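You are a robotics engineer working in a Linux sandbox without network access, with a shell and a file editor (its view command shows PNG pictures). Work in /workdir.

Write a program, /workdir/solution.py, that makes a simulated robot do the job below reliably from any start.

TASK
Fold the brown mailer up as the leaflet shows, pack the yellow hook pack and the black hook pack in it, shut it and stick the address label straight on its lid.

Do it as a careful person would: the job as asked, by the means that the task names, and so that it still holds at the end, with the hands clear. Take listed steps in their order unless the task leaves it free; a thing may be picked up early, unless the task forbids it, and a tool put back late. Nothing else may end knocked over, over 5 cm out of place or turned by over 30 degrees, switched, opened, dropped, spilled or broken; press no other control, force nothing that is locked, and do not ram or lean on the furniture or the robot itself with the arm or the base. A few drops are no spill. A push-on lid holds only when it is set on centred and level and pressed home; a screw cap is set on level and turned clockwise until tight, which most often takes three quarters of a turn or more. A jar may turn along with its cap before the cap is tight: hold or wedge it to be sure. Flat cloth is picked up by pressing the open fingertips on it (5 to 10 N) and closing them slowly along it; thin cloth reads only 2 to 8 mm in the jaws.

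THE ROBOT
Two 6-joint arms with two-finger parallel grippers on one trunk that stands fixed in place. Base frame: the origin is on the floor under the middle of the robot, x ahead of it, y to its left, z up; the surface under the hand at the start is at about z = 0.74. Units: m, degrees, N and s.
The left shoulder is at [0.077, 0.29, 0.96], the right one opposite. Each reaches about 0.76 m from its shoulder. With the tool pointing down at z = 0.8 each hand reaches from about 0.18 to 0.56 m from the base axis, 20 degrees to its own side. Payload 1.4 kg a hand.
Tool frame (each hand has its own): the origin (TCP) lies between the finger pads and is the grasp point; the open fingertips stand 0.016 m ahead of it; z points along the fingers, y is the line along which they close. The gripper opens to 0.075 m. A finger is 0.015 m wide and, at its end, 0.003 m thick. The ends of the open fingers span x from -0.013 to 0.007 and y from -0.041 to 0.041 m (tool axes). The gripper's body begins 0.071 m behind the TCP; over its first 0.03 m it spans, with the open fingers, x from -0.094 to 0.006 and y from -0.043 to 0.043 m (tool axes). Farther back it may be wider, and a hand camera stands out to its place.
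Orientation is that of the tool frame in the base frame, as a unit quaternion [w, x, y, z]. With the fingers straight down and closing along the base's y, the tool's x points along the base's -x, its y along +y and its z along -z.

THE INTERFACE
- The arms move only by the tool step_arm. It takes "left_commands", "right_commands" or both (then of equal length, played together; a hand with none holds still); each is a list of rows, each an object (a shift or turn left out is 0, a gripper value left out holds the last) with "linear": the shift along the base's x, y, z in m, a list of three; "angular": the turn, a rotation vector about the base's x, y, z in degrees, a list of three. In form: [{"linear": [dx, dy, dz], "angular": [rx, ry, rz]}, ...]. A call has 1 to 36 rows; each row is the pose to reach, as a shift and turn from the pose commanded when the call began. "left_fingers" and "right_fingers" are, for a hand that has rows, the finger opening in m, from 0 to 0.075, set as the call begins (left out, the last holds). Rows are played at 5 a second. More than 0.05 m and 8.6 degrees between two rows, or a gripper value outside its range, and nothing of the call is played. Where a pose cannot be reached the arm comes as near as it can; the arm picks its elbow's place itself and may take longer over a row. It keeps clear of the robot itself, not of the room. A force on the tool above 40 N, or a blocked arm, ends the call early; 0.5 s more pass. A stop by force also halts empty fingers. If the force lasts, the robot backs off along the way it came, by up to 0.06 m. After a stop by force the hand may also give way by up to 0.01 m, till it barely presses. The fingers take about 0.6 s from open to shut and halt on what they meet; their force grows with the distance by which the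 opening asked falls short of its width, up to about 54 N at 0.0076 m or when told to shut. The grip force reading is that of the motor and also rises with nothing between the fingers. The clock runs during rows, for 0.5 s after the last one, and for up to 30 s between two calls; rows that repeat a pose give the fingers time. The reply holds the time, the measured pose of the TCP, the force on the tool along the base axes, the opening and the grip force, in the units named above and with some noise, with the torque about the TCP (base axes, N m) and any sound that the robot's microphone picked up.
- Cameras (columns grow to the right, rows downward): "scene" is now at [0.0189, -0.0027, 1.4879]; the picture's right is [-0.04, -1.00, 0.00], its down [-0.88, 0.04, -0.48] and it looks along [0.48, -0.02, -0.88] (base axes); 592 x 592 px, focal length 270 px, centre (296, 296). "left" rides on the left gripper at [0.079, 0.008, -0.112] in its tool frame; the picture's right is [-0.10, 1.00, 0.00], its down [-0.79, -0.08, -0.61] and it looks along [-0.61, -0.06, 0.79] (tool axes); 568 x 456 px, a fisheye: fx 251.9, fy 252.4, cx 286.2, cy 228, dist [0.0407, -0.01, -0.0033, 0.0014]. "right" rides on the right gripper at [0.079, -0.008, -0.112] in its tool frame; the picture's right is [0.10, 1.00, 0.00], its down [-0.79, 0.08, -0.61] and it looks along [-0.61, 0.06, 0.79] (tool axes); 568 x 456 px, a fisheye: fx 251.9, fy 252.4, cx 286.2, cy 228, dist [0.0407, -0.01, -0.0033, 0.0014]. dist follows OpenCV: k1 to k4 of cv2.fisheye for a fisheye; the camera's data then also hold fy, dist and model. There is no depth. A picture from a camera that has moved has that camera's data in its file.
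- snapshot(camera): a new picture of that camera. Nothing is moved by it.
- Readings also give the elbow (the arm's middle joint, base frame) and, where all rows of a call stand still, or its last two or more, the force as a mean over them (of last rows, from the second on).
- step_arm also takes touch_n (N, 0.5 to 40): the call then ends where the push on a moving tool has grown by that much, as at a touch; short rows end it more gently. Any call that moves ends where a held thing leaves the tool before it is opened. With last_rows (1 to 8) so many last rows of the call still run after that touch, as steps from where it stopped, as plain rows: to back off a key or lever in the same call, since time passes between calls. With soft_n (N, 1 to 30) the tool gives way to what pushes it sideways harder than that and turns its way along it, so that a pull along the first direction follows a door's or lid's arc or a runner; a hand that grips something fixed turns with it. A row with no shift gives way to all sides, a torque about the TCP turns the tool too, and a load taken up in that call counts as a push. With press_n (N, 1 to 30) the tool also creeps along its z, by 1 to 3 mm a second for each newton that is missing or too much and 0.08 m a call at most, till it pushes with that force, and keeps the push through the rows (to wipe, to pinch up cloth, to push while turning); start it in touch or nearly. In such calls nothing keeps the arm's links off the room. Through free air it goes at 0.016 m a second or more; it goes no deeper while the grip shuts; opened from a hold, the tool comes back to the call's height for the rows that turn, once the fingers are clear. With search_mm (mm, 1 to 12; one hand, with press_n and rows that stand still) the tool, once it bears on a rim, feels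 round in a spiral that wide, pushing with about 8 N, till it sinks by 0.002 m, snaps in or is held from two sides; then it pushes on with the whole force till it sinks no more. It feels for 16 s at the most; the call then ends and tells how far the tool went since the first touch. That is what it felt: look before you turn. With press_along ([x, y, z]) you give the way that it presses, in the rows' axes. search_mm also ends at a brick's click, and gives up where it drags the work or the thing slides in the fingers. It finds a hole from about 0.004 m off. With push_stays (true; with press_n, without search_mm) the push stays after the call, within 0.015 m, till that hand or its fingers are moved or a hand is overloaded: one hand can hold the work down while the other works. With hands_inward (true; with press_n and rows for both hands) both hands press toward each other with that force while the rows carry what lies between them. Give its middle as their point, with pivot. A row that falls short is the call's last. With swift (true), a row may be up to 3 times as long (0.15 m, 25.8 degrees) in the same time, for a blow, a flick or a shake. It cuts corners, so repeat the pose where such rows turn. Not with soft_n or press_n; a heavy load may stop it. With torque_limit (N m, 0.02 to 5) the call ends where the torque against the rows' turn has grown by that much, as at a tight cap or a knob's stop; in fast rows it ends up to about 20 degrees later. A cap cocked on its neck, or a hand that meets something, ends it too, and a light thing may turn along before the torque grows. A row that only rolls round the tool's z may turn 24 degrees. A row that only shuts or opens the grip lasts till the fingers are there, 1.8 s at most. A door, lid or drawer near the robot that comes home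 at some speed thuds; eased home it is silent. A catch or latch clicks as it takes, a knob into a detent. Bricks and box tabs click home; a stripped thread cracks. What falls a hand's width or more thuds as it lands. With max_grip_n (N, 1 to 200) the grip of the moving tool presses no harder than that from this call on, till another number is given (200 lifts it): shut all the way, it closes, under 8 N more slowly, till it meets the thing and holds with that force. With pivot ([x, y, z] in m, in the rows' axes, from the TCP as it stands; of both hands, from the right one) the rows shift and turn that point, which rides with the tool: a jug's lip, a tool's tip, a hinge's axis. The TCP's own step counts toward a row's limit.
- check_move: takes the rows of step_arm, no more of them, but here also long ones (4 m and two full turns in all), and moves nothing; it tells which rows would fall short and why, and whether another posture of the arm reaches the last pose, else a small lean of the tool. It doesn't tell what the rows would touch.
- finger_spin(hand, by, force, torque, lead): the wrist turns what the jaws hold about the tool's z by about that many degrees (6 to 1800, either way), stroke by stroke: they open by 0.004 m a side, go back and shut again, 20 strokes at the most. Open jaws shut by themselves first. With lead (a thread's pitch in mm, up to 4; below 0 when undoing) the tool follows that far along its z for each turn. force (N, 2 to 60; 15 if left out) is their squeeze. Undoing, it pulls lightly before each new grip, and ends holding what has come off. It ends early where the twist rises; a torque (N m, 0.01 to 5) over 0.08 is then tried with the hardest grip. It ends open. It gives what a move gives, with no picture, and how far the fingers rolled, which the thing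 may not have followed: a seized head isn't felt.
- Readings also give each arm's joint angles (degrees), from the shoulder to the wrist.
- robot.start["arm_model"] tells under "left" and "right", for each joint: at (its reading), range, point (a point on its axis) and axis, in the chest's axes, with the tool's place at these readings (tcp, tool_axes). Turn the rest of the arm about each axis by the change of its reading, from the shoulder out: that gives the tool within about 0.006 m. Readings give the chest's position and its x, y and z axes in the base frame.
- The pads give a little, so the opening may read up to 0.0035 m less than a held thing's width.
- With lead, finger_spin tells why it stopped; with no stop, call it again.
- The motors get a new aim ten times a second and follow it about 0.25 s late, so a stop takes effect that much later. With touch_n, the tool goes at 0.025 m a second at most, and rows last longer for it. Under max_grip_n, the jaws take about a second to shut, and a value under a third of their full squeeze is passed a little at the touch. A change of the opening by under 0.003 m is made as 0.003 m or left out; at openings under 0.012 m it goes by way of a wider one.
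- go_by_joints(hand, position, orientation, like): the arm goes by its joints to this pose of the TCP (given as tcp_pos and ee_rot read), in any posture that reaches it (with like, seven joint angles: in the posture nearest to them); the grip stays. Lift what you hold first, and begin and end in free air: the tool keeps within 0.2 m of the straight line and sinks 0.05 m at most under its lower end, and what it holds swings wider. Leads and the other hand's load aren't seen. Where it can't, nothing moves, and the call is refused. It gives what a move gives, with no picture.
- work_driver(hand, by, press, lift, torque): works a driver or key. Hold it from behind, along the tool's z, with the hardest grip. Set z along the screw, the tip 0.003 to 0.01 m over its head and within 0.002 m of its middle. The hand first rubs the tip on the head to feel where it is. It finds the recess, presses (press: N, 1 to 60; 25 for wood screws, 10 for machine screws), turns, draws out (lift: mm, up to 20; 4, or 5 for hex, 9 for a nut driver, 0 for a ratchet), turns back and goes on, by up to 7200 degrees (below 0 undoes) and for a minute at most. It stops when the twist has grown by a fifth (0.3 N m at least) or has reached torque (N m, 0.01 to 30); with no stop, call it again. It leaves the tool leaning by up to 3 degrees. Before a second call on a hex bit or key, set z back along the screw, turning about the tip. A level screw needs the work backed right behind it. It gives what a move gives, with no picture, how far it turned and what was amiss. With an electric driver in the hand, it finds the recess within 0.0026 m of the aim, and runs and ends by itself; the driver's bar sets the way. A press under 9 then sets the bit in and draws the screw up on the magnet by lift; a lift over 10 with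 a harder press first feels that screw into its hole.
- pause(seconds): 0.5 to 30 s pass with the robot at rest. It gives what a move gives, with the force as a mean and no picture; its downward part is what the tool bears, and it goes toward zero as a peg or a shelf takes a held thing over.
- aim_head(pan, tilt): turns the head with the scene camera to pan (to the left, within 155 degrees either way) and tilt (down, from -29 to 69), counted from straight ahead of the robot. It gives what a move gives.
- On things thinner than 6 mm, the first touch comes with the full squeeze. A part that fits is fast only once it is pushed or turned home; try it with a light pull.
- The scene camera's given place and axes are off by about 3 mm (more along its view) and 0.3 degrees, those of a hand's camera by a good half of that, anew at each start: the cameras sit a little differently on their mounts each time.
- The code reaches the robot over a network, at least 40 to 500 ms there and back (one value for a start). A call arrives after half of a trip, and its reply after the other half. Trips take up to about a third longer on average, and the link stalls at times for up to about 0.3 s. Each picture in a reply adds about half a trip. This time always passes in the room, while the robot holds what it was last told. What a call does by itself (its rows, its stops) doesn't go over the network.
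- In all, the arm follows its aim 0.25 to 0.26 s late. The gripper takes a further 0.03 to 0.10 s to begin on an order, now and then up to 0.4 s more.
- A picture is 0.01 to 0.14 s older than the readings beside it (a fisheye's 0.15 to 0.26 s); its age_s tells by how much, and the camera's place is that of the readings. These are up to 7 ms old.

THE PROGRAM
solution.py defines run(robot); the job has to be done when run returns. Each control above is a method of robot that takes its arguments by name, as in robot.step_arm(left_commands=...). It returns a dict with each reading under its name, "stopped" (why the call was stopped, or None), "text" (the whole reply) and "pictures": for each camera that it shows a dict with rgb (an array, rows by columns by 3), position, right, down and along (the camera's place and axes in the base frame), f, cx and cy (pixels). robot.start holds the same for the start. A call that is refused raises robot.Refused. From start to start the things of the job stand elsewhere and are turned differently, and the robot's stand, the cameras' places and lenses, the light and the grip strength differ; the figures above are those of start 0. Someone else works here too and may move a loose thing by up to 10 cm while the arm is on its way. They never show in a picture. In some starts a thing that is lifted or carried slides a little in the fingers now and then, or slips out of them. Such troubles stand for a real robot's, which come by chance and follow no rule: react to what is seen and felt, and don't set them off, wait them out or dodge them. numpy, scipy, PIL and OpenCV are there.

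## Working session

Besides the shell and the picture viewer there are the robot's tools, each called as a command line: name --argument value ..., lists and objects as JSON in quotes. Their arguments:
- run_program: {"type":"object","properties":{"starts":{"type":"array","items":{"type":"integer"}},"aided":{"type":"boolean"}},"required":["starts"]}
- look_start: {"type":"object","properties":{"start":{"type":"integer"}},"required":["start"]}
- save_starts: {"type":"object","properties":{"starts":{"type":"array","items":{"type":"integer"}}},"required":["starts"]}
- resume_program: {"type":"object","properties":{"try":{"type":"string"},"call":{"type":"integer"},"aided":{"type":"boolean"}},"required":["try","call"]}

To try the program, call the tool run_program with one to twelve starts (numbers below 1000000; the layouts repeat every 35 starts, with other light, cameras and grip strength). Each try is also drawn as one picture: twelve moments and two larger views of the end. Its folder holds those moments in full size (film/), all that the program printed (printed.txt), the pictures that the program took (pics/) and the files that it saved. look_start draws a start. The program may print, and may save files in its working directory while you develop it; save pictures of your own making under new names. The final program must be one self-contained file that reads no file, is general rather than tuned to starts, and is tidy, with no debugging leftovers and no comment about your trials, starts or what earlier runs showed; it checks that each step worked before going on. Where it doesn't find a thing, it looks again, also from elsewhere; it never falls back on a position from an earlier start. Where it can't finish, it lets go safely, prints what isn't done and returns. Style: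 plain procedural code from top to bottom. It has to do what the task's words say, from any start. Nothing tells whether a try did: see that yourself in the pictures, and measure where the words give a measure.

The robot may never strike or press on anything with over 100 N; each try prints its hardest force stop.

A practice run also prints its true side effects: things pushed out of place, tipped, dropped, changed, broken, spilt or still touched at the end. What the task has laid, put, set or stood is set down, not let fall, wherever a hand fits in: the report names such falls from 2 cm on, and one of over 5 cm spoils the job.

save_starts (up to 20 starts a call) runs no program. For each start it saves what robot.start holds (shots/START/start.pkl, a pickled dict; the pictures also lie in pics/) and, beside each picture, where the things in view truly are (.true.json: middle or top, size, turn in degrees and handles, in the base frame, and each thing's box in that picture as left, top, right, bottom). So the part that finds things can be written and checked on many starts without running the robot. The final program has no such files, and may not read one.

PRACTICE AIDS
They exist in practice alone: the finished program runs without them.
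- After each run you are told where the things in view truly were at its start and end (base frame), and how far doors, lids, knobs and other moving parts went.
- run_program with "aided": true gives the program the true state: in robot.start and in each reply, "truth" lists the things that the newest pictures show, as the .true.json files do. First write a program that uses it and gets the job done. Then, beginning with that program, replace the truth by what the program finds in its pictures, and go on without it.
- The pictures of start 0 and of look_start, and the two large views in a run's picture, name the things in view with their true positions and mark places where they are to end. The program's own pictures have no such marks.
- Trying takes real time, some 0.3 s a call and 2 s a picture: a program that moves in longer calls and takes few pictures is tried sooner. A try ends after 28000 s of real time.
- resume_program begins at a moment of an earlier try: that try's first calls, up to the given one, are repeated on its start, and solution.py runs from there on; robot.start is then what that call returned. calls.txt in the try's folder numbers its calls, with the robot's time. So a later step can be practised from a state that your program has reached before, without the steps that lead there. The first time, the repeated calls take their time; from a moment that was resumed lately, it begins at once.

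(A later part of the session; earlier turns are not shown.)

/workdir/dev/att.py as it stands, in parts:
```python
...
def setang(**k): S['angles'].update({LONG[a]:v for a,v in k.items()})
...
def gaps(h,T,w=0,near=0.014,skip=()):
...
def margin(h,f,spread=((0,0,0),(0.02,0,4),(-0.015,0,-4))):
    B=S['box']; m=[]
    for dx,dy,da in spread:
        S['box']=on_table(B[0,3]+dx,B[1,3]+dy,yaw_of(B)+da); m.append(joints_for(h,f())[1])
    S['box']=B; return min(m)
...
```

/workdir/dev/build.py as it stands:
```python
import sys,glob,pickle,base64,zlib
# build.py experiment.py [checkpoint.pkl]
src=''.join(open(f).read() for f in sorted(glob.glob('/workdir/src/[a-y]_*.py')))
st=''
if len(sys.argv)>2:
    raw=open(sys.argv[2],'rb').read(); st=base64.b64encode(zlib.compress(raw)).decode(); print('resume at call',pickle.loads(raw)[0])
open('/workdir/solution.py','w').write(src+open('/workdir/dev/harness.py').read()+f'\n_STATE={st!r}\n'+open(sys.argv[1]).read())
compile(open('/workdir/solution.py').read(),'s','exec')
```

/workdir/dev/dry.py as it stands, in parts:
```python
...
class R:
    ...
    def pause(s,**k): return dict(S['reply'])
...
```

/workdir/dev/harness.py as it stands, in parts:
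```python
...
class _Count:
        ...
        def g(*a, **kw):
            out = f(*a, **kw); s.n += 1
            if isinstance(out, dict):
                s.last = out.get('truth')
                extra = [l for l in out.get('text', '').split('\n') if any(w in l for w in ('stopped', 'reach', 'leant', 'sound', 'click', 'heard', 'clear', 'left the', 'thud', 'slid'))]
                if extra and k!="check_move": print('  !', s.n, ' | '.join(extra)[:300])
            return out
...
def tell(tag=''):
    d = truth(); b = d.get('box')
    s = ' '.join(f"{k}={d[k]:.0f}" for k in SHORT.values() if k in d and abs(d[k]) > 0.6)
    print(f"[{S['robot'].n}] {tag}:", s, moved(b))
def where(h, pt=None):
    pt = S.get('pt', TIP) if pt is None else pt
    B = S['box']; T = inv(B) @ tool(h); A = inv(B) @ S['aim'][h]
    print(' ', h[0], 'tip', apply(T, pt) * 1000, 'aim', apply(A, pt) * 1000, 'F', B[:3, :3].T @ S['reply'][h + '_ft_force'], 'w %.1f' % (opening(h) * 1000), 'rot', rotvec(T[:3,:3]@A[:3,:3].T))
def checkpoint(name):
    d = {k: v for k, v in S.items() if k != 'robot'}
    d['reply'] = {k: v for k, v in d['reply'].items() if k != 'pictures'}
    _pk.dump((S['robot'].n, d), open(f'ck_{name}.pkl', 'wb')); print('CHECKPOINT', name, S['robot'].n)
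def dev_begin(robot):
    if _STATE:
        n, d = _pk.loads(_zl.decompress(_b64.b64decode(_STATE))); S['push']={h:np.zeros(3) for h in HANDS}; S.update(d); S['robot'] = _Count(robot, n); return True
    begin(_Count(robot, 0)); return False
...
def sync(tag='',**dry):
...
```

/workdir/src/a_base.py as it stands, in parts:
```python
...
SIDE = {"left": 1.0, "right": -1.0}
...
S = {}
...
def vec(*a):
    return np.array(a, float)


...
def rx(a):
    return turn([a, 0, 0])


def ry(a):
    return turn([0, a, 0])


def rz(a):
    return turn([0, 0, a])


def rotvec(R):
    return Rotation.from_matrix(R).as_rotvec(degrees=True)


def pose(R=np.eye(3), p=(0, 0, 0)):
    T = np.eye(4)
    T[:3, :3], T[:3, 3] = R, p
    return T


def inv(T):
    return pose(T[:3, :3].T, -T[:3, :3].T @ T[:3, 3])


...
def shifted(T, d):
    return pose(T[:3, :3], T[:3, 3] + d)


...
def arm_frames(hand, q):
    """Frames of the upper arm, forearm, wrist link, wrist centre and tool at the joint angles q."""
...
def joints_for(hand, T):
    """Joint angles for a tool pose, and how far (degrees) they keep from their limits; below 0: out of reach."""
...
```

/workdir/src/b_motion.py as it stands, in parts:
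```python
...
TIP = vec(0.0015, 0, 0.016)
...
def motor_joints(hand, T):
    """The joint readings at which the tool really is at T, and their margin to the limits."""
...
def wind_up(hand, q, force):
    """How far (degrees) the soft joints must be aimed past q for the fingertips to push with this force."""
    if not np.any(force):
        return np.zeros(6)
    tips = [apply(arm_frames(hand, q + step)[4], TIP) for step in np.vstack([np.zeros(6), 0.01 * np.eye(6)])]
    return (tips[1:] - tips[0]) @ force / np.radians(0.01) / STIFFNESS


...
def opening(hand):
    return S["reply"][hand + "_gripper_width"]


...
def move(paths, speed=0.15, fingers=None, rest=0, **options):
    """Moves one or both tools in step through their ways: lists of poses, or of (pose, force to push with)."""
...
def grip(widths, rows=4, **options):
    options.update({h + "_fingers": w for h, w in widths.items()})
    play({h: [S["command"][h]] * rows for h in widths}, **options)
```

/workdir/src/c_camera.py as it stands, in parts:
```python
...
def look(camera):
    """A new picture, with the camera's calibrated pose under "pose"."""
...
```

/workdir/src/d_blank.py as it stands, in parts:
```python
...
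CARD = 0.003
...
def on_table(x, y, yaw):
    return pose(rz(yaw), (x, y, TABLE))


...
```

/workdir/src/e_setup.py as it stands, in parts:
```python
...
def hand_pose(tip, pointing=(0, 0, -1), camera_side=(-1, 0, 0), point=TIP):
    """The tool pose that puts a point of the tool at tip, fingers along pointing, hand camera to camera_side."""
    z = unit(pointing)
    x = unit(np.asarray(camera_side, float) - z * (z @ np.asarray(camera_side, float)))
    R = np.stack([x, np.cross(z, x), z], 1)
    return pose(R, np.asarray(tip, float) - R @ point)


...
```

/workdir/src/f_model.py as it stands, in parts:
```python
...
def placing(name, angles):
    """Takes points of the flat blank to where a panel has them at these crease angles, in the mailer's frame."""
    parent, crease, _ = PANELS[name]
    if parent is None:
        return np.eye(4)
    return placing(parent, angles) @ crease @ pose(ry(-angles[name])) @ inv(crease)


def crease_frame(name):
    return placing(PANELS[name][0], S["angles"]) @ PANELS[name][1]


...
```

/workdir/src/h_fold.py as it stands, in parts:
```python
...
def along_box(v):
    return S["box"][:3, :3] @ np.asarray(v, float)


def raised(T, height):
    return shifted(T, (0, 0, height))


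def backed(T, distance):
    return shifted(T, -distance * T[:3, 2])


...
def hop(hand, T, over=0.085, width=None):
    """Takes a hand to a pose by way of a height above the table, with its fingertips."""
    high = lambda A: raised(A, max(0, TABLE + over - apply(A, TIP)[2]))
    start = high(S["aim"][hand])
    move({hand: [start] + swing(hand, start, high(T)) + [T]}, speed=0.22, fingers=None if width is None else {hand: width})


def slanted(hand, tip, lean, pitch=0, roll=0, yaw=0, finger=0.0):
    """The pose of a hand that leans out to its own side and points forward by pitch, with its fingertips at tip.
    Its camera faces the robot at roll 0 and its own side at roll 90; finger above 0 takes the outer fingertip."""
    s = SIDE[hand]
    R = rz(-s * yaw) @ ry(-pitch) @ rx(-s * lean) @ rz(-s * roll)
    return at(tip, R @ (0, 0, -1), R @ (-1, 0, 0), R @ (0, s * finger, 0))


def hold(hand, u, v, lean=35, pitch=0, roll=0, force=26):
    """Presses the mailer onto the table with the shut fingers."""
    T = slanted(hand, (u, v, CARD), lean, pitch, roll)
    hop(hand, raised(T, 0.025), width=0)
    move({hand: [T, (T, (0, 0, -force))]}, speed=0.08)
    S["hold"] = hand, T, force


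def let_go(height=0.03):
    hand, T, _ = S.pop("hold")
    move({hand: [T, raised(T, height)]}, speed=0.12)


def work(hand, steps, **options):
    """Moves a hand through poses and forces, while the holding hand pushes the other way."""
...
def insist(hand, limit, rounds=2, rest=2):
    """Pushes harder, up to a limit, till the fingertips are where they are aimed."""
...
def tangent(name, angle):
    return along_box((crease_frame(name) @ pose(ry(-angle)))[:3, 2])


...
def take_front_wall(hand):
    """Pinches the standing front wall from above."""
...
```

View /workdir/dev/m.png

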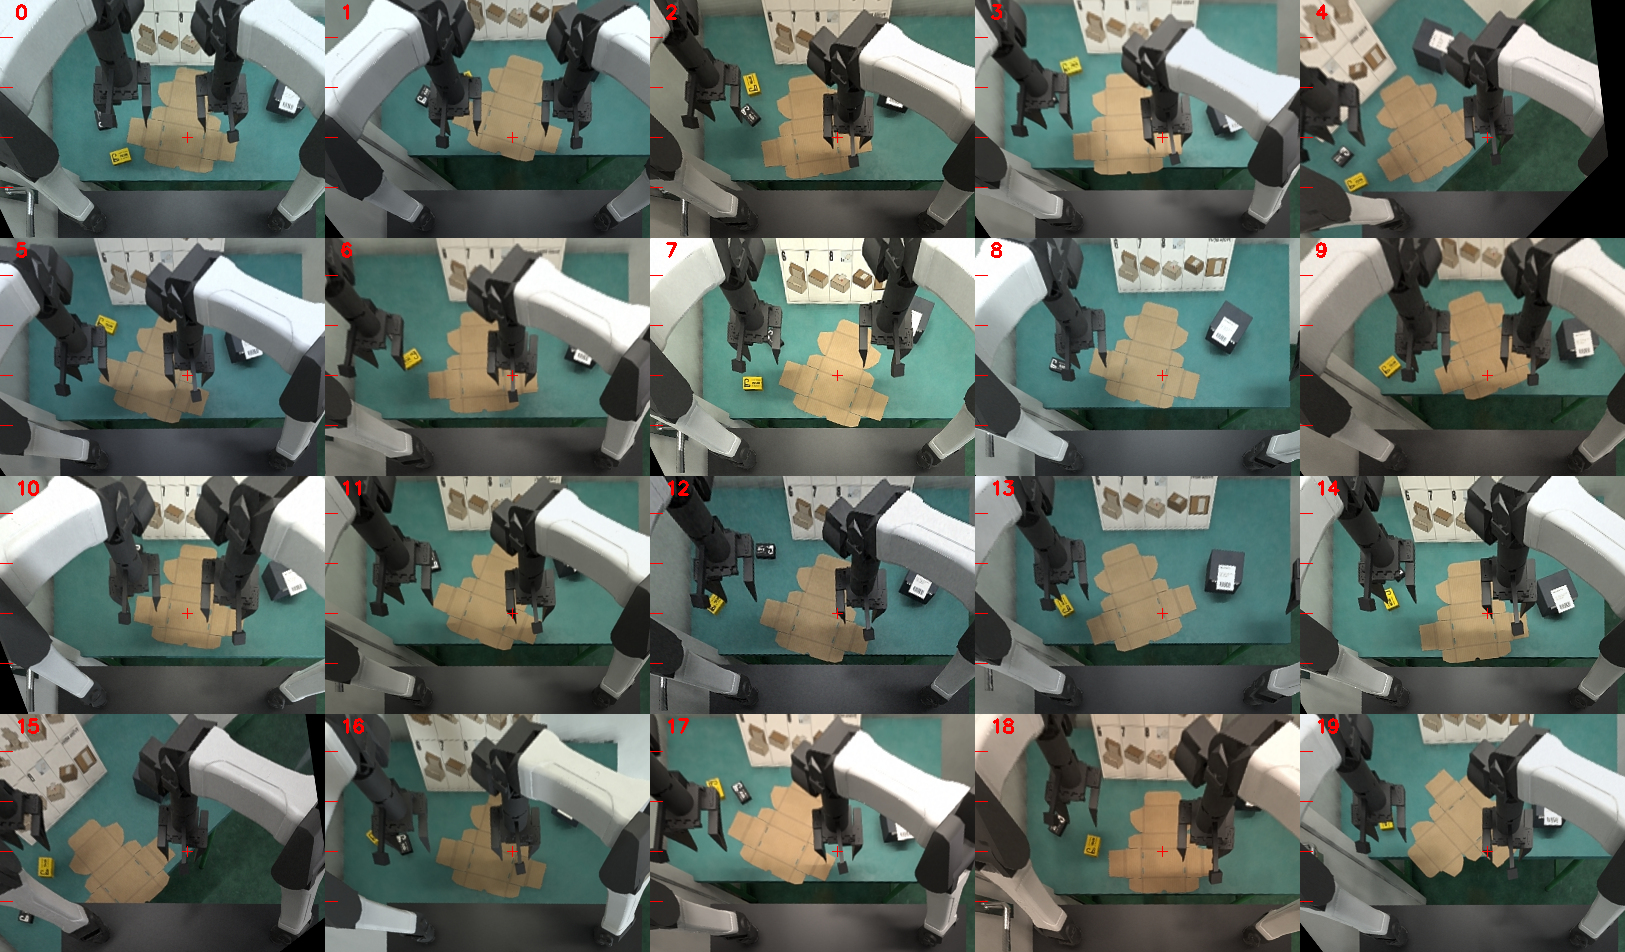

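```bash
cd /workdir; cat > /tmp/t.py <<'EOF'
import sys; sys.path.insert(0,'/workdir/dev')
from att import *
setang(F=55)
def W(beta,u,th,phi,e):
    setang(B=th,Lid=phi-th,rw=e)
    G=hand_pose((u,-0.088,0.0015),(np.sin(np.radians(beta)),np.cos(np.radians(beta)),0),(-1,0,0))
    return S['box']@placing('right wing',S['angles'])@G
for x,y,yaw in [(0.39,0,0),(0.39,0,-10),(0.39,-0.04,0),(0.37,0,0)]:
  S['box']=on_table(x,y,yaw); print(x,y,yaw)
  for beta,u in [(-5,0.16),(0,0.16),(0,0.175),(6,0.175)]:
    print(' ',beta,u,end=': ')
    for dx in (0,-0.03): print('air %.0f'%margin('right',lambda:shifted(W(beta,u,0,4,24),(dx,0,0.05))),end=' ')
    for th,phi in [(24,24),(100,65),(150,65),(150,75)]:
        r=[]
        for e in (15,30,45,60,75):
            m=margin('right',lambda:W(beta,u,th,phi,e)); g=gaps('right',W(beta,u,th,phi,e),0.003,skip=('right wing','lid'))[0]
            r.append((min(m,g[0]),e,m,g[0]))
        print('| %d/%d'%(th,phi),'e%d m%.0f g%.0f'%max(r)[1:],end=' ')
    print()
EOF
time python3 /tmp/t.py
```

```text
0.39 0 0
  -5 0.16: air -56 air -30 | 24/24 e60 m34 g39 | 100/65 e30 m32 g40 | 150/65 e75 m22 g27 | 150/75 e75 m16 g22 
  0 0.16: air -30 air 8 | 24/24 e45 m44 g44 | 100/65 e45 m22 g31 | 150/65 e75 m20 g20 | 150/75 e75 m2 g11 
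  0 0.175: air -43 air -18 | 24/24 e45 m37 g36 | 100/65 e75 m29 g29 | 150/65 e75 m21 g20 | 150/75 e75 m8 g18 
  6 0.175: air -13 air 23 | 24/24 e45 m47 g39 | 100/65 e60 m19 g21 | 150/65 e75 m18 g13 | 150/75 e75 m-9 g12 
0.39 0 -10
  -5 0.16: air 13 air 23 | 24/24 e45 m49 g39 | 100/65 e75 m31 g25 | 150/65 e75 m25 g27 | 150/75 e75 m20 g22 
  0 0.16: air 24 air 24 | 24/24 e45 m50 g44 | 100/65 e60 m19 g19 | 150/65 e75 m22 g20 | 150/75 e75 m8 g11 
  0 0.175: air 24 air 24 | 24/24 e45 m50 g36 | 100/65 e75 m29 g29 | 150/65 e75 m23 g20 | 150/75 e75 m13 g18 
  6 0.175: air 27 air 27 | 24/24 e45 m52 g39 | 100/65 e60 m17 g21 | 150/65 e75 m21 g13 | 150/75 e75 m-4 g12 
0.39 -0.04 0
  -5 0.16: air -62 air -37 | 24/24 e60 m37 g39 | 100/65 e30 m28 g40 | 150/65 e75 m16 g27 | 150/75 e75 m10 g22 
  0 0.16: air -37 air -13 | 24/24 e45 m44 g44 | 100/65 e30 m22 g28 | 150/65 e75 m13 g20 | 150/75 e75 m-6 g11 
  0 0.175: air -50 air -25 | 24/24 e45 m38 g36 | 100/65 e30 m27 g36 | 150/65 e75 m14 g20 | 150/75 e75 m1 g18 
  6 0.175: air -19 air 21 | 24/24 e45 m44 g39 | 100/65 e75 m19 g17 | 150/65 e75 m11 g13 | 150/75 e75 m-19 g12 
0.37 0 0
  -5 0.16: air -38 air -14 | 24/24 e45 m42 g39 | 100/65 e30 m27 g40 | 150/65 e75 m19 g27 | 150/75 e75 m14 g22 
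  0 0.16: air -14 air 22 | 24/24 e45 m46 g44 | 100/65 e45 m19 g31 | 150/65 e75 m16 g20 | 150/75 e75 m0 g11 
  0 0.175: air -26 air 14 | 24/24 e45 m46 g36 | 100/65 e75 m25 g29 | 150/65 e75 m18 g20 | 150/75 e75 m6 g18 
  6 0.175: air 19 air 24 | 24/24 e45 m47 g39 | 100/65 e75 m21 g17 | 150/65 e75 m15 g13 | 150/75 e75 m-12 g12 
real	0m2.402s
user	0m2.536s
sys	0m0.030s
```

```bash
cd /workdir; cat > dev/x7.py <<'EOF'
def run(robot):
    dev_begin(robot); robot=S['robot']
    hand,holder='right','left'; s=SIDE[hand]
    flat=hand_pose((0.175,-0.09,0.0015),(0,1,0),(-1,0,0))
    def W(th,phi,e): return S['box']@placing('right wing',{**S['angles'],'back':th,'lid':phi-th,'right wing':e})@flat
    el=lambda a:np.sign(a)*min(abs(a),8+0.37*abs(a))
    def step(th,phi,e): return W(th,phi,e),(0.0044*el(th)-0.004*el(phi-th))/0.061*tangent('back',th)
    air=on_table(0.38,0.01,-12)@pose(p=(0,0,0.05))@inv(S['box'])
    fork=air@W(0,0,24)
    hop(hand,shifted(fork,air[:3,:3]@along_box((0,-0.075,0.01))),width=0.06)
    G=take_front_wall(holder); sync('pinched')
    C=S['box']@crease_frame('front'); up=air@C@pose(ry(11))@inv(C)@G
    move({holder:[raised(G,0.02),up]},speed=0.08,rest=2); tell('lifted'); look(hand)
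    move({hand:fork},speed=0.1); tell('fork'); grip({hand:0}); S['pt']=TIP; where(hand); tell('pinch'); look(hand)
    move({holder:[raised(G,0.02),G],hand:[raised(W(20,20,28),0.01),W(24,24,30)]},speed=0.08); grip({holder:0.03},2); tell('down'); move({holder:backed(G,0.045)}); tell('free')
    hold(holder,-0.02,-0.0,25,22,90); S['angles']['back']=24; tell('held'); S['pt']=TIP
    work(hand,[step(*a) for a in [(24,24,30),(42,37,38),(60,48,45)]],speed=0.07); where(hand); tell(60)
    work(hand,[step(*a) for a in [(80,56,50),(100,62,55)]],speed=0.07); where(hand); tell(100); look(hand)
    work(hand,[step(*a) for a in [(117,65,58),(133,67,62),(150,68,65)]],speed=0.07,rest=2); where(hand); tell(150)
    insist(hand,11); where(hand); tell(150); print(S['push'][hand]); robot.pause(seconds=4); look('scene')
    work(hand,[W(*a) for a in [(133,67,62),(117,65,58),(100,62,50),(85,55,35)]],speed=0.07); tell('back')
    grip({hand:0.04},2); tell('open')
    move({hand:backed(S['aim'][hand],0.06)}); let_go(0.09); sync('rel',B=85); look('scene')
    checkpoint('b')
EOF
python3 dev/build.py dev/x7.py runs/036_start0/ck_a.pkl && python3 dev/dry.py
```

```text
resume at call 67
dry ok
```

resume_program --try "036_start0" --call 67 --aided true

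```text
start 0: the program ran to its end; ended at 196 s after 25 calls; force stops 0; side effects: none; picture: runs/038_start0/film.png
truly, at the start (base frame, m): brown mailer middle [0.391, 0.018, 0.741], turned -100.0 degrees; hook pack middle [0.32, 0.259, 0.749], turned -74.0 degrees; brown mailer inside top [0.395, 0.017, 0.743], turned -100.0 degrees; hook pack middle [0.467, 0.33, 0.749], turned 12.0 degrees; address label middle [0.5, -0.372, 0.815], turned -109.0 degrees; brown mailer right front ear middle [0.287, -0.075, 0.741], turned to -0.0 degrees (shut 90.0, open 0.0); brown mailer right outer wall middle [0.37, -0.099, 0.741], turned to -0.0 degrees (shut 90.0, open 0.0); brown mailer right wall top middle [0.364, -0.133, 0.741], turned to 0.0 degrees (shut 90.0, open 0.0); brown mailer right inner wall middle [0.358, -0.165, 0.741], turned to 0.0 degrees (shut 90.0, open 0.0); brown mailer front wall middle [0.306, 0.033, 0.741], turned to 0.0 degrees (shut 90.0, open 0.0); brown mailer right back ear middle [0.456, -0.106, 0.741], turned to 0.0 degrees (shut 90.0, open 0.0); brown mailer left front ear middle [0.327, 0.141, 0.741], turned to -0.0 degrees (shut 90.0, open 0.0); brown mailer back wall middle [0.477, 0.002, 0.741], turned to -0.0 degrees (shut 90.0, open 0.0); brown mailer left outer wall middle [0.413, 0.135, 0.741], turned to -0.0 degrees (shut 90.0, open 0.0); brown mailer left wall top middle [0.419, 0.168, 0.741], turned to 0.0 degrees (shut 90.0, open 0.0); brown mailer left inner wall middle [0.425, 0.201, 0.741], turned to 0.0 degrees (shut 90.0, open 0.0)
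truly, at the end (base frame, m): brown mailer middle [0.384, 0.004, 0.742], turned -94.0 degrees; hook pack middle [0.32, 0.259, 0.749], turned -74.0 degrees; brown mailer inside top [0.388, 0.004, 0.743], turned -94.0 degrees; hook pack middle [0.467, 0.33, 0.749], turned 12.0 degrees; address label middle [0.5, -0.372, 0.815], turned -109.0 degrees; brown mailer front wall middle [0.312, 0.009, 0.767], turned to 59.0 degrees (shut 90.0, open 0.0); brown mailer left front ear middle [0.32, 0.119, 0.766], turned to 0.0 degrees (shut 90.0, open 0.0); brown mailer right front ear middle [0.313, -0.099, 0.771], turned to 21.1 degrees (shut 90.0, open 0.0); brown mailer left outer wall middle [0.392, 0.123, 0.742], turned to 0.3 degrees (shut 90.0, open 0.0); brown mailer right back ear middle [0.462, -0.111, 0.742], turned to 0.5 degrees (shut 90.0, open 0.0); brown mailer right wall top middle [0.373, -0.148, 0.742], turned to 1.1 degrees (shut 90.0, open 0.0); brown mailer right outer wall middle [0.376, -0.114, 0.742], turned to 0.1 degrees (shut 90.0, open 0.0); brown mailer back wall middle [0.471, -0.002, 0.742], turned to -0.0 degrees (shut 90.0, open 0.0); brown mailer right inner wall middle [0.371, -0.181, 0.742], turned to -0.0 degrees (shut 90.0, open 0.0); brown mailer left wall top middle [0.395, 0.157, 0.742], turned to 0.1 degrees (shut 90.0, open 0.0); brown mailer left back ear middle [0.477, 0.108, 0.742], turned to 1.0 degrees (shut 90.0, open 0.0)
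truly, parts that move: brown mailer right front ear turns from 90 (shut) to 0 (open) degrees: -0 at the start, -0 to 21.1 on the way, 21.1 at the end; brown mailer right outer wall turns from 90 (shut) to 0 (open) degrees: -0 at the start, -0 to 0.3 on the way, 0.1 at the end; brown mailer right wall top turns from 90 (shut) to 0 (open) degrees: 0 at the start, 0 to 1.3 on the way, 1.1 at the end; brown mailer right inner wall turns from 90 (shut) to 0 (open) degrees: 0 at the start, 0 to 0 on the way, -0 at the end; brown mailer front wall turns from 90 (shut) to 0 (open) degrees: 0 at the start, 0 to 59.3 on the way, 59 at the end; brown mailer right back ear turns from 90 (shut) to 0 (open) degrees: 0 at the start, 0 to 0.5 on the way, 0.5 at the end; brown mailer left front ear turns from 90 (shut) to 0 (open) degrees: -0 at the start, -0 to -0 on the way, 0 at the end; brown mailer back wall turns from 90 (shut) to 0 (open) degrees: -0 at the start, -0 to 0.1 on the way, -0 at the end
[71] pinched: F=59 rfe=21 lo=1 rt=1 
[72] lifted: F=42 rfe=21 lo=1 | box [0.37, 0.009, 0.778] -12.0 t8
[74] fork: F=42 rfe=21 lo=1 
  r tip [ 147.4 -115.    55.9] aim [ 149.5 -116.5   56.8] F [-3.1  0.6  1.6] w 0.0 rot [ 0.2  0.4 -0.2]
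[75] pinch: F=42 rfe=21 lo=1 
[78] down: F=59 rfe=21 lo=1 | box [0.384, 0.002, 0.742] -4.0 t0
[79] free: F=59 lo=1 
  ! 81 stopped in row 9 (left hand): the arm was blocked (hand on something outside); the commanded pose is now the measured one
[81] held: F=59 rfe=21 | box [0.387, 0.0, 0.741] -4.0 t0
  ! 82 stopped in row 13 (left hand): the arm was blocked (hand on something outside); the commanded pose is now the measured one
  r tip [107.3 -82.   97.5] aim [107.3 -82.   97.5] F [-0.6 -0.3 -0.5] w 0.0 rot [0. 0. 0.]
[82] 60: F=59 rfe=21 lbe=1 | box [0.388, -0.002, 0.741] -3.0 t0
  ! 83 stopped in row 10 (left hand): the arm was blocked (hand on something outside); the commanded pose is now the measured one
  r tip [ 35.4 -83.2  93.6] aim [ 35.4 -83.2  93.6] F [ 0.2 -0.6 -0.6] w 0.0 rot [0. 0. 0.]
[83] 100: F=59 rfe=21 lbe=1 rt=1 | box [0.388, -0.003, 0.741] -3.0 t0
  ! 85 stopped in row 13 (left hand): the arm was blocked (hand on something outside); the commanded pose is now the measured one
  r tip [ -27.4 -104.9   31.3] aim [ -27.4 -104.9   31.3] F [ 0.5 -0.6  0.1] w 0.0 rot [0. 0. 0.]
[85] 150: F=59 rfe=21 lbe=1 rt=1 | box [0.389, -0.004, 0.741] -3.0 t0
  r tip [ -27.4 -104.9   31.3] aim [ -27.4 -104.9   31.3] F [ 0.5 -0.6  0.1] w 0.0 rot [0. 0. 0.]
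[85] 150: F=59 rfe=21 lbe=1 rt=1 
[0. 0. 0.]
  ! 88 stopped in row 14 (left hand): the arm was blocked (hand on something outside); the commanded pose is now the measured one
[88] back: F=59 rfe=21 lbe=1 rt=1 | box [0.387, -0.004, 0.741] -3.0 t0
[89] open: F=59 rfe=21 lbe=1 rt=1 
[91] rel: F=59 rfe=21 lbe=1 rt=1 | box [0.384, 0.004, 0.742] -4.0 t0
CHECKPOINT b 92
```

```bash
cd /workdir; cat > /tmp/t.py <<'EOF'
import sys; sys.path.insert(0,'/workdir/dev')
from att import *
for u,v,a in [(0.03,0.02,(40,0,0)),(-0.035,0.02,(40,0,0)),(0,0.03,(35,0,90)),(-0.02,0,(25,22,90)),(-0.02,0,(15,15,90)),(-0.02,0,(25,10,90)),(-0.02,0,(20,20,45)),(-0.02,0,(20,0,0)),(-0.02,0,(10,22,90))]:
    T=slanted('left',(u,v,CARD),*a); q=joints_for('left',T)[0]; dq=wind_up('left',q,vec(0,0,-26)); U=arm_frames('left',q+dq)[4]
    print(a,dq,1000*(U[:3,3]-T[:3,3]),np.linalg.norm(rotvec(U[:3,:3]@T[:3,:3].T)).round(1))
EOF
python3 /tmp/t.py; sed -n 81p runs/038_start0/calls.txt | cut -c1-300; grep -n "81" runs/038_start0/calls.txt | head -3 | cut -c1-400
```

```text
(40, 0, 0) [ 0.   7.8  3.9  3.5 17.9 -4.4] [-49.   68.9 -93.3] 22.5
(40, 0, 0) [ 0.   6.8  3.5  5.2 17.6 -4.4] [-43.6  70.6 -78.2] 22.4
(35, 0, 90) [ 0.   7.5  4.4  9.   8.  -0. ] [-74.6  73.  -66.5] 22.4
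(25, 22, 90) [-0.   7.6  4.9 16.8 -3.4  2.5] [-104.1   97.5  -74. ] 29.8
(15, 15, 90) [ 0.   7.6  4.6  9.1 -4.8  1.8] [-80.6  68.9 -65.2] 21.9
(25, 10, 90) [ 0.   7.7  4.7 11.7  0.5  1.2] [-85.2  82.3 -65.7] 24.3
(20, 20, 45) [ 0.   7.7  4.7 11.9  0.1  0.1] [-85.3  82.6 -65.8] 24.3
(20, 0, 0) [ 0.   7.5  3.9  1.7 11.3 -2.3] [-37.   63.9 -70.9] 17.1
(10, 22, 90) [ 0.   7.6  4.4  8.9 -8.8  2.5] [-82.7  64.5 -69.2] 22.5
81 170.9 s step_arm
81:81 170.9 s step_arm
```

```bash
cd /workdir; python3 - <<'EOF'
p='src/h_fold.py'; s=open(p).read()
s=s.replace('''    hop(hand, raised(T, 0.025), width=0)
''','''    q = motor_joints(hand, T)[0]
    give = arm_frames(hand, q + wind_up(hand, q, vec(0, 0, -force)))[4] @ inv(arm_frames(hand, q)[4])
    force *= min(1, 21 / np.linalg.norm(rotvec(give[:3, :3])))
    hop(hand, raised(T, 0.025), width=0)
''')
open(p,'w').write(s)
p='dev/x7.py'; s=open(p).read()
s=s.replace("air=on_table(0.38,0.01,-12)@pose(p=(0,0,0.05))@inv(S['box'])\n    fork=air@W(0,0,24)","air=on_table(0.38,0.01,-12)@pose(rx(-15),(0,0,0.05))@inv(S['box'])\n    fork=raised(air@W(0,0,10),-0.02)")
s=s.replace("hop(hand,shifted(fork,air[:3,:3]@along_box((0,-0.075,0.01))),width=0.06)","hop(hand,backed(fork,0.07),width=0.07)")
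s=s.replace("hold(holder,-0.02,-0.0,25,22,90)","assert opening(hand)>0.001 or globals().get('DRY'); hold(holder,-0.02,-0.0,15,20,90)")
open(p,'w').write(s)
EOF
python3 dev/build.py dev/x7.py runs/036_start0/ck_a.pkl && python3 dev/dry.py
```

```text
resume at call 67
dry ok
```

resume_program --try "036_start0" --call 67 --aided true

```text
start 0: the program ran to its end; ended at 193 s after 27 calls; force stops 0; side effects: none; picture: runs/039_start0/film.png
truly, at the start (base frame, m): brown mailer middle [0.391, 0.018, 0.741], turned -100.0 degrees; hook pack middle [0.32, 0.259, 0.749], turned -74.0 degrees; brown mailer inside top [0.395, 0.017, 0.743], turned -100.0 degrees; hook pack middle [0.467, 0.33, 0.749], turned 12.0 degrees; address label middle [0.5, -0.372, 0.815], turned -109.0 degrees; brown mailer right front ear middle [0.287, -0.075, 0.741], turned to -0.0 degrees (shut 90.0, open 0.0); brown mailer right outer wall middle [0.37, -0.099, 0.741], turned to -0.0 degrees (shut 90.0, open 0.0); brown mailer right wall top middle [0.364, -0.133, 0.741], turned to 0.0 degrees (shut 90.0, open 0.0); brown mailer right inner wall middle [0.358, -0.165, 0.741], turned to 0.0 degrees (shut 90.0, open 0.0); brown mailer front wall middle [0.306, 0.033, 0.741], turned to 0.0 degrees (shut 90.0, open 0.0); brown mailer right back ear middle [0.456, -0.106, 0.741], turned to 0.0 degrees (shut 90.0, open 0.0); brown mailer left front ear middle [0.327, 0.141, 0.741], turned to -0.0 degrees (shut 90.0, open 0.0); brown mailer back wall middle [0.477, 0.002, 0.741], turned to -0.0 degrees (shut 90.0, open 0.0); brown mailer left outer wall middle [0.413, 0.135, 0.741], turned to -0.0 degrees (shut 90.0, open 0.0); brown mailer left wall top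 middle [0.419, 0.168, 0.741], turned to 0.0 degrees (shut 90.0, open 0.0); brown mailer left inner wall middle [0.425, 0.201, 0.741], turned to 0.0 degrees (shut 90.0, open 0.0)
truly, at the end (base frame, m): brown mailer middle [0.383, 0.006, 0.741], turned -95.0 degrees; hook pack middle [0.32, 0.259, 0.749], turned -74.0 degrees; brown mailer inside top [0.387, 0.006, 0.743], turned -95.0 degrees; hook pack middle [0.467, 0.33, 0.749], turned 12.0 degrees; address label middle [0.5, -0.372, 0.815], turned -109.0 degrees; brown mailer right lid wing middle [0.5, -0.1, 0.837], turned to 36.8 degrees (shut 90.0, open 0.0); brown mailer front wall middle [0.311, 0.012, 0.767], turned to 59.1 degrees (shut 90.0, open 0.0); brown mailer right back ear middle [0.448, -0.11, 0.764], turned to 0.0 degrees (shut 90.0, open 0.0); brown mailer back wall middle [0.459, -0.001, 0.765], turned to 50.2 degrees (shut 90.0, open 0.0); brown mailer left front ear middle [0.321, 0.122, 0.767], turned to 0.1 degrees (shut 90.0, open 0.0); brown mailer right front ear middle [0.31, -0.096, 0.771], turned to 21.1 degrees (shut 90.0, open 0.0); brown mailer left outer wall middle [0.393, 0.124, 0.742], turned to 0.7 degrees (shut 90.0, open 0.0); brown mailer right wall top middle [0.37, -0.146, 0.742], turned to 1.1 degrees (shut 90.0, open 0.0); brown mailer right outer wall middle [0.373, -0.113, 0.742], turned to 0.7 degrees (shut 90.0, open 0.0); brown mailer right inner wall middle [0.367, -0.18, 0.743], turned to -0.0 degrees (shut 90.0, open 0.0); brown mailer lid middle [0.517, -0.006, 0.827], turned to -5.3 degrees (shut 90.0, open 0.0)
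truly, parts that move: brown mailer right front ear turns from 90 (shut) to 0 (open) degrees: -0 at the start, -0 to 21.1 on the way, 21.1 at the end; brown mailer right outer wall turns from 90 (shut) to 0 (open) degrees: -0 at the start, -0 to 0.9 on the way, 0.7 at the end; brown mailer right wall top turns from 90 (shut) to 0 (open) degrees: 0 at the start, 0 to 1.3 on the way, 1.1 at the end; brown mailer right inner wall turns from 90 (shut) to 0 (open) degrees: 0 at the start, 0 to 0 on the way, -0 at the end; brown mailer front wall turns from 90 (shut) to 0 (open) degrees: 0 at the start, 0 to 65.6 on the way, 59.1 at the end; brown mailer right back ear turns from 90 (shut) to 0 (open) degrees: 0 at the start, 0 to 0 on the way, 0 at the end; brown mailer left front ear turns from 90 (shut) to 0 (open) degrees: -0 at the start, -0 to 0.4 on the way, 0.1 at the end; brown mailer back wall turns from 90 (shut) to 0 (open) degrees: -0 at the start, -0.4 to 97.4 on the way, 50.2 at the end
[71] pinched: F=59 rfe=21 lo=1 rt=1 
[72] lifted: F=49 rfe=21 lo=3 lt=3 li=3 rt=1 | box [0.375, 0.011, 0.783] -12.0 t14
[74] fork: F=48 rfe=21 lo=3 lt=3 li=3 | box [0.375, 0.011, 0.782] -12.0 t14
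  r tip [ 148.2 -112.2   55.8] aim [ 150.  -113.4   56.9] F [-3.7  0.5  1.5] w 2.0 rot [-0.1  0.7 -0. ]
[75] pinch: F=46 Lid=3 rfe=21 lo=3 lt=5 li=5 rw=11 | box [0.375, 0.011, 0.78] -12.0 t14
[78] down: F=59 B=7 Lid=10 rfe=21 lo=1 lt=1 li=1 rw=30 | box [0.383, 0.007, 0.748] -3.0 t6
[79] free: F=59 B=7 Lid=10 rfe=21 lo=1 lt=1 li=1 rw=30 
[81] held: F=59 B=17 Lid=6 rfe=21 lo=1 lt=1 ro=1 rw=31 | box [0.384, 0.007, 0.741] -3.0 t0
  r tip [120.6 -87.3 100.9] aim [118.6 -86.2 103.2] F [ 8.4  1.3 -5.9] w 2.0 rot [-0.1 -0.1 -0.3]
[82] 60: F=59 B=53 Lid=-4 rfe=21 lbe=1 lo=1 ro=1 rw=46 
  r tip [ 68.8 -89.2 117.9] aim [ 63.5 -84.5 117.3] F [ 7.1 -1.1 -0.5] w 2.0 rot [-1.1 -1.2 -1. ]
[83] 100: F=59 B=80 Lid=-13 rfe=21 lbe=1 lo=1 ro=1 rw=55 | box [0.381, 0.006, 0.741] -5.0 t0
  r tip [ 32.9 -86.8 114.4] aim [ 14.3 -82.5  89.7] F [ 4.5 -3.6 12.4] w 2.3 rot [-0.7 -6.5 -1.5]
[85] 150: F=59 B=97 Lid=-18 rfe=21 lbe=1 lo=1 ro=1 rw=65 
  r tip [ 32.6 -85.3 115.1] aim [ 14.3 -82.5  89.7] F [ 4.2 -5.9 12.2] w 2.3 rot [-0.8 -6.7 -1.5]
[87] 150: F=59 B=97 Lid=-18 rfe=21 lbe=1 lo=1 ro=1 rw=66 
[-1.3  4.7 -9.9]
[90] back: F=59 B=66 Lid=-6 rfe=21 lbe=1 lo=1 ro=1 rw=35 
[91] open: F=59 B=57 Lid=-6 rfe=21 lbe=1 lo=1 ro=1 rw=36 
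[93] rel: F=59 B=50 Lid=-5 rfe=21 lo=1 ro=1 rt=1 rw=37 | box [0.383, 0.006, 0.741] -5.0 t0
CHECKPOINT b 94
```

```bash
cd /workdir; cat > /tmp/t.py <<'EOF'
import sys; sys.path.insert(0,'/workdir/dev')
from att import *
setang(F=55)
h='left'; s=SIDE[h]
def fork(th,r,v,beta,delta,lag,w=0.075,behind=0.005):
    C=crease_frame('back')@pose(ry(-th))   # x radial, y along, z inside
    R=rz(s*beta)@rx(-s*delta)@ry(lag)
    T=hand_pose((0,0,0),R@(0,-s,0),R@(-1,0,0))[:3,:3]
    pt=vec(0.007 if lag>0 else 0.0015,-np.sign(T[2,1])*w/2,0.016)
    return S['box']@C@pose(T,vec(r,s*v,-behind)-T@pt)
for box in [(0.39,0.03,0),(0.39,0.03,10)]:
  S['box']=on_table(*box); print(box)
  for th in (52,70,90,120,150):
    setang(B=th); res=[]
    for r,beta,delta,lag in itertools.product([.078],[0,-15,-30,-45,-60],[0,10,20],[0,15,30,45]):
        f=lambda:fork(th,r,0.066,beta,delta,lag); m=margin(h,f)
        if m<0: continue
        g=[x for x in gaps(h,f(),0.075) if not(x[2] in('lid','left wing') and x[1][0]=='f' and x[0]>1.5)][0]
        res.append((min(m,g[0]*2),(r,beta,delta,lag),round(m),round(g[0]),g[1:]))
    print(th,[x[1:] for x in sorted(res,reverse=True)[:3]])
EOF
time python3 /tmp/t.py
```

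```text
(0.39, 0.03, 0)
52 [((0.078, -15, 0, 0), 1, 8, ('body', 'left wing'))]
70 [((0.078, -15, 0, 15), 12, 8, ('body', 'left wing')), ((0.078, -15, 0, 30), 12, 9, ('body', 'left wing')), ((0.078, -15, 0, 0), 12, 8, ('body', 'left wing'))]
90 [((0.078, -15, 0, 30), 13, 9, ('body', 'left wing')), ((0.078, -15, 0, 15), 13, 8, ('body', 'left wing')), ((0.078, -15, 0, 0), 13, 8, ('body', 'left wing'))]
120 [((0.078, -15, 20, 30), 17, 13, ('f-', 'flap')), ((0.078, -15, 10, 30), 16, 11, ('body', 'left wing')), ((0.078, -15, 10, 15), 16, 10, ('cam', 'left inner'))]
150 [((0.078, -30, 20, 15), 18, 1, ('f-', 'left front ear')), ((0.078, -30, 20, 30), 20, -1, ('f-', 'flap')), ((0.078, -45, 20, 30), 17, -1, ('f-', 'flap'))]
(0.39, 0.03, 10)
52 [((0.078, -15, 0, 15), 10, 8, ('body', 'left wing')), ((0.078, -15, 0, 0), 10, 8, ('body', 'left wing')), ((0.078, -15, 0, 30), 10, 9, ('body', 'left wing'))]
70 [((0.078, -15, 0, 15), 13, 8, ('body', 'left wing')), ((0.078, -15, 0, 0), 13, 8, ('body', 'left wing')), ((0.078, -15, 0, 30), 13, 9, ('body', 'left wing'))]
90 [((0.078, -15, 0, 30), 17, 9, ('body', 'left wing')), ((0.078, -15, 0, 0), 18, 8, ('body', 'left wing')), ((0.078, -15, 0, 15), 18, 8, ('body', 'left wing'))]
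120 [((0.078, -15, 20, 30), 21, 13, ('f-', 'flap')), ((0.078, -15, 20, 15), 21, 15, ('body', 'left wing')), ((0.078, -15, 10, 30), 21, 11, ('body', 'left wing'))]
150 [((0.078, -30, 20, 15), 11, 1, ('f-', 'left front ear')), ((0.078, -30, 20, 30), 12, -1, ('f-', 'flap')), ((0.078, -45, 20, 30), 14, -1, ('f-', 'flap'))]
real	0m3.412s
user	0m3.422s
sys	0m0.079s
```

```bash
cd /workdir; cat > dev/x7.py <<'EOF'
def run(robot):
    dev_begin(robot); robot=S['robot']
    hand,holder='left','right'; s=SIDE[hand]; wing=hand+' wing'
    flat=hand_pose((0.172,s*0.09,0.0015),(-0.08,-s,0),(-1,0,0))
    def W(th,phi,e): return S['box']@placing(wing,{**S['angles'],'back':th,'lid':phi-th,wing:e})@flat
    el=lambda a:np.sign(a)*min(abs(a),8+0.37*abs(a))
    def step(th,phi,e): return W(th,phi,e),(0.0035*el(th)-0.003*el(phi-th))/0.061*tangent('back',th)
    def fork(th,r,beta,delta,lag,w,v=0.066,behind=0.0015):
        C=crease_frame('back')@pose(ry(-th)); R=rz(s*beta)@rx(-s*delta)@ry(lag)
        T=hand_pose((0,0,0),R@(0,-s,0),R@(-1,0,0))[:3,:3]
        S['pt']=pt=vec(0.007,-np.sign(T[2,1])*w/2,0.016)
        return S['box']@C@pose(T,vec(r,s*v,-behind)-T@pt)
    fstep=lambda th,r,*a:(fork(th,r,*a),0.004*max(0,min(th-50,el(th)))/r*tangent('back',th))
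    G=inv(S['box'])@take_front_wall(holder); sync('pinched')
    C=crease_frame('front'); air=on_table(0.375,0.0,14)@pose(rx(s*15),(0,0,0.05))
    jaw=raised(air@inv(S['box'])@W(0,0,10),-0.02)
    hop(hand,backed(jaw,0.07),width=0.07,over=0.1)
    move({holder:[raised(S['box']@G,0.025),air@C@pose(ry(11))@inv(C)@G]},speed=0.08,rest=2); tell('lifted')
    move({hand:jaw},speed=0.1); grip({hand:0}); S['pt']=TIP; where(hand); tell('pinch')
    assert opening(hand)>0.001 or globals().get('DRY')
    S['box']=on_table(0.39,0.0,4); G=S['box']@G
    move({holder:[raised(G,0.02),G],hand:[raised(W(20,20,26),0.01),W(24,24,26)]},speed=0.08); grip({holder:0.03},2); move({holder:backed(G,0.045)})
    hold(holder,-0.02,-0.0,15,20,90); sync('held',B=24); S['pt']=TIP
    work(hand,[step(*a) for a in [(24,24,26),(42,39,26),(60,54,20),(80,70,10),(97,85,0)]],speed=0.07,rest=3); where(hand); tell(97)
    work(hand,[step(90,80,-15)],rest=5); where(hand); tell('flat')
    work(hand,[W(75,70,0),W(55,52,0)],speed=0.07); tell('rest')
    let_go(0.06); hold(holder,-0.03,-s*0.125,40); sync('held',B=55)
    w=0.05
    work(hand,[fork(52,0.11,-5,0,0,w,0.09,0.006)],fingers={hand:w},speed=0.05,rest=2); tell('open')
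    work(hand,[fork(50,0.078,-15,0,15,w,0.066,0.006)],speed=0.07); tell('slid'); look(hand)
    work(hand,[fstep(70,0.078,-15,0,20,w),fstep(90,0.078,-15,0,25,w)],speed=0.07); where(hand); tell(90)
    work(hand,[fstep(105,0.078,-17,8,27,w),fstep(120,0.078,-20,15,30,w)],speed=0.07); where(hand); tell(120)
    w=0.035
    work(hand,[fstep(135,0.078,-28,18,25,w),fstep(148,0.078,-35,20,20,w)],speed=0.07,fingers={hand:w},rest=2); where(hand); tell(148)
    insist(hand,8); where(hand); print(S['push'][hand]); robot.pause(seconds=4); tell(148); look('scene')
    work(hand,[fork(135,0.078,-28,18,25,w),fork(120,0.078,-20,15,25,w),fork(95,0.078,-15,0,15,w),fork(80,0.078,-15,0,5,w)],speed=0.07); tell('back')
    move({hand:backed(S['aim'][hand],0.08)}); let_go(0.09); sync('rel',B=85); look('scene')
    checkpoint('b')
EOF
python3 dev/build.py dev/x7.py runs/036_start0/ck_a.pkl && python3 dev/dry.py
```

```text
resume at call 67Traceback (most recent call last):
  File "/workdir/dev/dry.py", line 70, in <module>
    with contextlib.redirect_stdout(io.StringIO()): G['run'](R())
                                                    ~~~~~~~~^^^^^
  File "/workdir/solution.py", line 788, in run
    work(hand,[step(90,80,-15)],rest=5); where(hand); tell('flat')
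    ~~~~^^^^^^^^^^^^^^^^^^^^^^^^^^^^^^^
  File "/workdir/solution.py", line 593, in work
    return move(paths, **options)
  File "/workdir/solution.py", line 218, in move
    raise Failed(f"the {hand} arm cannot reach its pose")
<run_path>.Failed: the left arm cannot reach its pose
```

```bash
cd /workdir; python3 - <<'EOF'
p='dev/x7.py'; s=open(p).read()
s=s.replace("(80,70,10),(97,85,0)]","(80,70,15),(97,85,12)]").replace("    work(hand,[step(90,80,-15)],rest=5); where(hand); tell('flat')\n","").replace("[W(75,70,0),W(55,52,0)]","[W(75,70,12),W(55,52,12)]").replace("fork(52,0.11,-5,0,0,w,0.09,0.006)","fork(52,0.11,-5,-8,0,w,0.09,0.006)").replace("fork(50,0.078,-15,0,15,w,0.066,0.006)","fork(50,0.078,-12,-5,15,w,0.066,0.008)")
open(p,'w').write(s)
EOF
python3 dev/build.py dev/x7.py runs/036_start0/ck_a.pkl && python3 dev/dry.py
```

```text
resume at call 67
dry ok
```

resume_program --try "036_start0" --call 67 --aided true

```text
start 0: the program ran to its end; ended at 207 s after 31 calls; force stops 0; side effects: none; picture: runs/040_start0/film.png
truly, at the start (base frame, m): brown mailer middle [0.391, 0.018, 0.741], turned -100.0 degrees; hook pack middle [0.32, 0.259, 0.749], turned -74.0 degrees; brown mailer inside top [0.395, 0.017, 0.743], turned -100.0 degrees; hook pack middle [0.467, 0.33, 0.749], turned 12.0 degrees; address label middle [0.5, -0.372, 0.815], turned -109.0 degrees; brown mailer right front ear middle [0.287, -0.075, 0.741], turned to -0.0 degrees (shut 90.0, open 0.0); brown mailer right outer wall middle [0.37, -0.099, 0.741], turned to -0.0 degrees (shut 90.0, open 0.0); brown mailer right wall top middle [0.364, -0.133, 0.741], turned to 0.0 degrees (shut 90.0, open 0.0); brown mailer right inner wall middle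 [0.358, -0.165, 0.741], turned to 0.0 degrees (shut 90.0, open 0.0); brown mailer front wall middle [0.306, 0.033, 0.741], turned to 0.0 degrees (shut 90.0, open 0.0); brown mailer right back ear middle [0.456, -0.106, 0.741], turned to 0.0 degrees (shut 90.0, open 0.0); brown mailer left front ear middle [0.327, 0.141, 0.741], turned to -0.0 degrees (shut 90.0, open 0.0); brown mailer back wall middle [0.477, 0.002, 0.741], turned to -0.0 degrees (shut 90.0, open 0.0); brown mailer left outer wall middle [0.413, 0.135, 0.741], turned to -0.0 degrees (shut 90.0, open 0.0); brown mailer left wall top middle [0.419, 0.168, 0.741], turned to 0.0 degrees (shut 90.0, open 0.0); brown mailer left inner wall middle [0.425, 0.201, 0.741], turned to 0.0 degrees (shut 90.0, open 0.0)
truly, at the end (base frame, m): brown mailer middle [0.377, -0.006, 0.741], turned -85.0 degrees; hook pack middle [0.32, 0.259, 0.749], turned -74.0 degrees; brown mailer inside top [0.381, -0.005, 0.743], turned -85.0 degrees; hook pack middle [0.467, 0.33, 0.749], turned 12.0 degrees; address label middle [0.5, -0.372, 0.815], turned -109.0 degrees; brown mailer left lid wing middle [0.437, 0.099, 0.858], turned to 8.8 degrees (shut 90.0, open 0.0); brown mailer right front ear middle [0.323, -0.119, 0.771], turned to 21.1 degrees (shut 90.0, open 0.0); brown mailer left back ear middle [0.429, 0.109, 0.77], turned to -1.1 degrees (shut 90.0, open 0.0); brown mailer right lid wing middle [0.456, -0.099, 0.857], turned to 0.1 degrees (shut 90.0, open 0.0); brown mailer right outer wall middle [0.387, -0.124, 0.741], turned to -0.0 degrees (shut 90.0, open 0.0); brown mailer right wall top middle [0.39, -0.158, 0.742], turned to 1.2 degrees (shut 90.0, open 0.0); brown mailer right back ear middle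 [0.447, -0.11, 0.77], turned to -1.1 degrees (shut 90.0, open 0.0); brown mailer right inner wall middle [0.393, -0.191, 0.743], turned to 1.2 degrees (shut 90.0, open 0.0); brown mailer left wall top middle [0.365, 0.147, 0.742], turned to 0.3 degrees (shut 90.0, open 0.0); brown mailer left inner wall middle [0.362, 0.18, 0.742], turned to 0.1 degrees (shut 90.0, open 0.0); brown mailer left outer wall middle [0.367, 0.113, 0.742], turned to 0.0 degrees (shut 90.0, open 0.0)
truly, parts that move: brown mailer right front ear turns from 90 (shut) to 0 (open) degrees: -0 at the start, -0 to 21.1 on the way, 21.1 at the end; brown mailer right outer wall turns from 90 (shut) to 0 (open) degrees: -0 at the start, -0 to 4.1 on the way, -0 at the end; brown mailer right wall top turns from 90 (shut) to 0 (open) degrees: 0 at the start, 0 to 1.7 on the way, 1.2 at the end; brown mailer right inner wall turns from 90 (shut) to 0 (open) degrees: 0 at the start, 0 to 1.2 on the way, 1.2 at the end; brown mailer front wall turns from 90 (shut) to 0 (open) degrees: 0 at the start, 0 to 65.7 on the way, 59 at the end; brown mailer right back ear turns from 90 (shut) to 0 (open) degrees: 0 at the start, -12.4 to 0 on the way, -1.1 at the end; brown mailer left front ear turns from 90 (shut) to 0 (open) degrees: -0 at the start, -0 to -0 on the way, 0 at the end; brown mailer back wall turns from 90 (shut) to 0 (open) degrees: -0 at the start, -0.1 to 90.9 on the way, 82.6 at the end
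[70] pinched: F=58 rfe=21 lbe=1 lo=1 rt=1 | box [0.387, 0.008, 0.742] -3.0 t0
[72] lifted: F=47 rfe=21 lbe=1 lo=1 ro=4 rt=2 ri=1 lw=1 | box [0.369, -0.008, 0.784] 14.0 t14
  l tip [125.4 120.   55.8] aim [126.5 119.8  56.9] F [-3.  -0.8  1.7] w 2.0 rot [-0.2  0.4  0.2]
[74] pinch: F=46 Lid=3 rfe=21 lbe=1 lo=1 ro=4 rt=2 lw=11 | box [0.368, -0.008, 0.783] 14.0 t14
[79] held: F=59 B=19 Lid=4 rfe=21 lbe=1 lo=1 ro=1 lw=27 | box [0.381, -0.005, 0.741] 4.0 t0
  l tip [ 55.2  90.7 119.4] aim [ 51.1  89.7 116.6] F [ 4.  -0.3  2.1] w 2.0 rot [-0.3 -2.4 -0.1]
[80] 97: F=59 B=87 Lid=2 rfe=21 lbe=1 lo=1 ro=1 lw=12 
[81] rest: F=59 B=53 Lid=1 rfe=21 lbe=1 lo=1 ro=1 lw=13 
[84] held: F=59 B=52 Lid=1 rfe=21 lbe=1 rt=1 ri=1 lw=13 | box [0.379, -0.005, 0.742] 4.0 t0
[85] open: F=59 B=48 Lid=1 rfe=21 lbe=1 rt=1 ri=1 lw=13 
[86] slid: B=47 Lid=1 rfe=21 lbe=1 rt=1 ri=1 lw=13 
  l tip [57.5 66.9 78.3] aim [58.  66.  79.5] F [ 4.6 -0.5 -1.9] w 50.8 rot [-0.1 -0.5 -0.1]
[88] 90: B=91 Lid=1 rfe=21 lbe=1 ro=1 rt=1 ri=1 lw=12 | box [0.379, -0.005, 0.743] 4.0 t1
  l tip [16.5 67.7 67.6] aim [18.8 66.  69.8] F [4.6 0.1 0.1] w 50.5 rot [ 0.6  0.5 -0. ]
[89] 120: Lid=1 rfe=21 lbe=1 rt=1 ri=1 lw=9 | box [0.379, -0.005, 0.742] 4.0 t0
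  l tip [-7.1 71.2 48.1] aim [-8.9 66.  44.1] F [ 0.4 12.3  9.5] w 34.5 rot [-0.3 -1.5 -0.5]
[90] 148: rfe=21 lbe=-6 rbe=-6 rt=1 ri=1 lw=5 | box [0.377, -0.006, 0.741] 5.0 t0
  l tip [-6.7 72.  46.5] aim [-8.9 66.  44.1] F [-4.1 13.9 11.5] w 34.5 rot [ 0.1 -1.8 -0.6]
[ 2.9 -5.  -5.5]
[93] 148: rfe=21 lbe=-12 rbe=-12 rt=1 ri=1 lw=5 
[95] back: B=83 Lid=1 rfe=21 lbe=-1 rbe=-1 rt=1 ri=1 lw=9 | box [0.377, -0.006, 0.742] 5.0 t0
[97] rel: rfe=21 lbe=-1 rbe=-1 rt=1 ri=1 lw=9 | box [0.377, -0.006, 0.741] 5.0 t0
CHECKPOINT b 98
```

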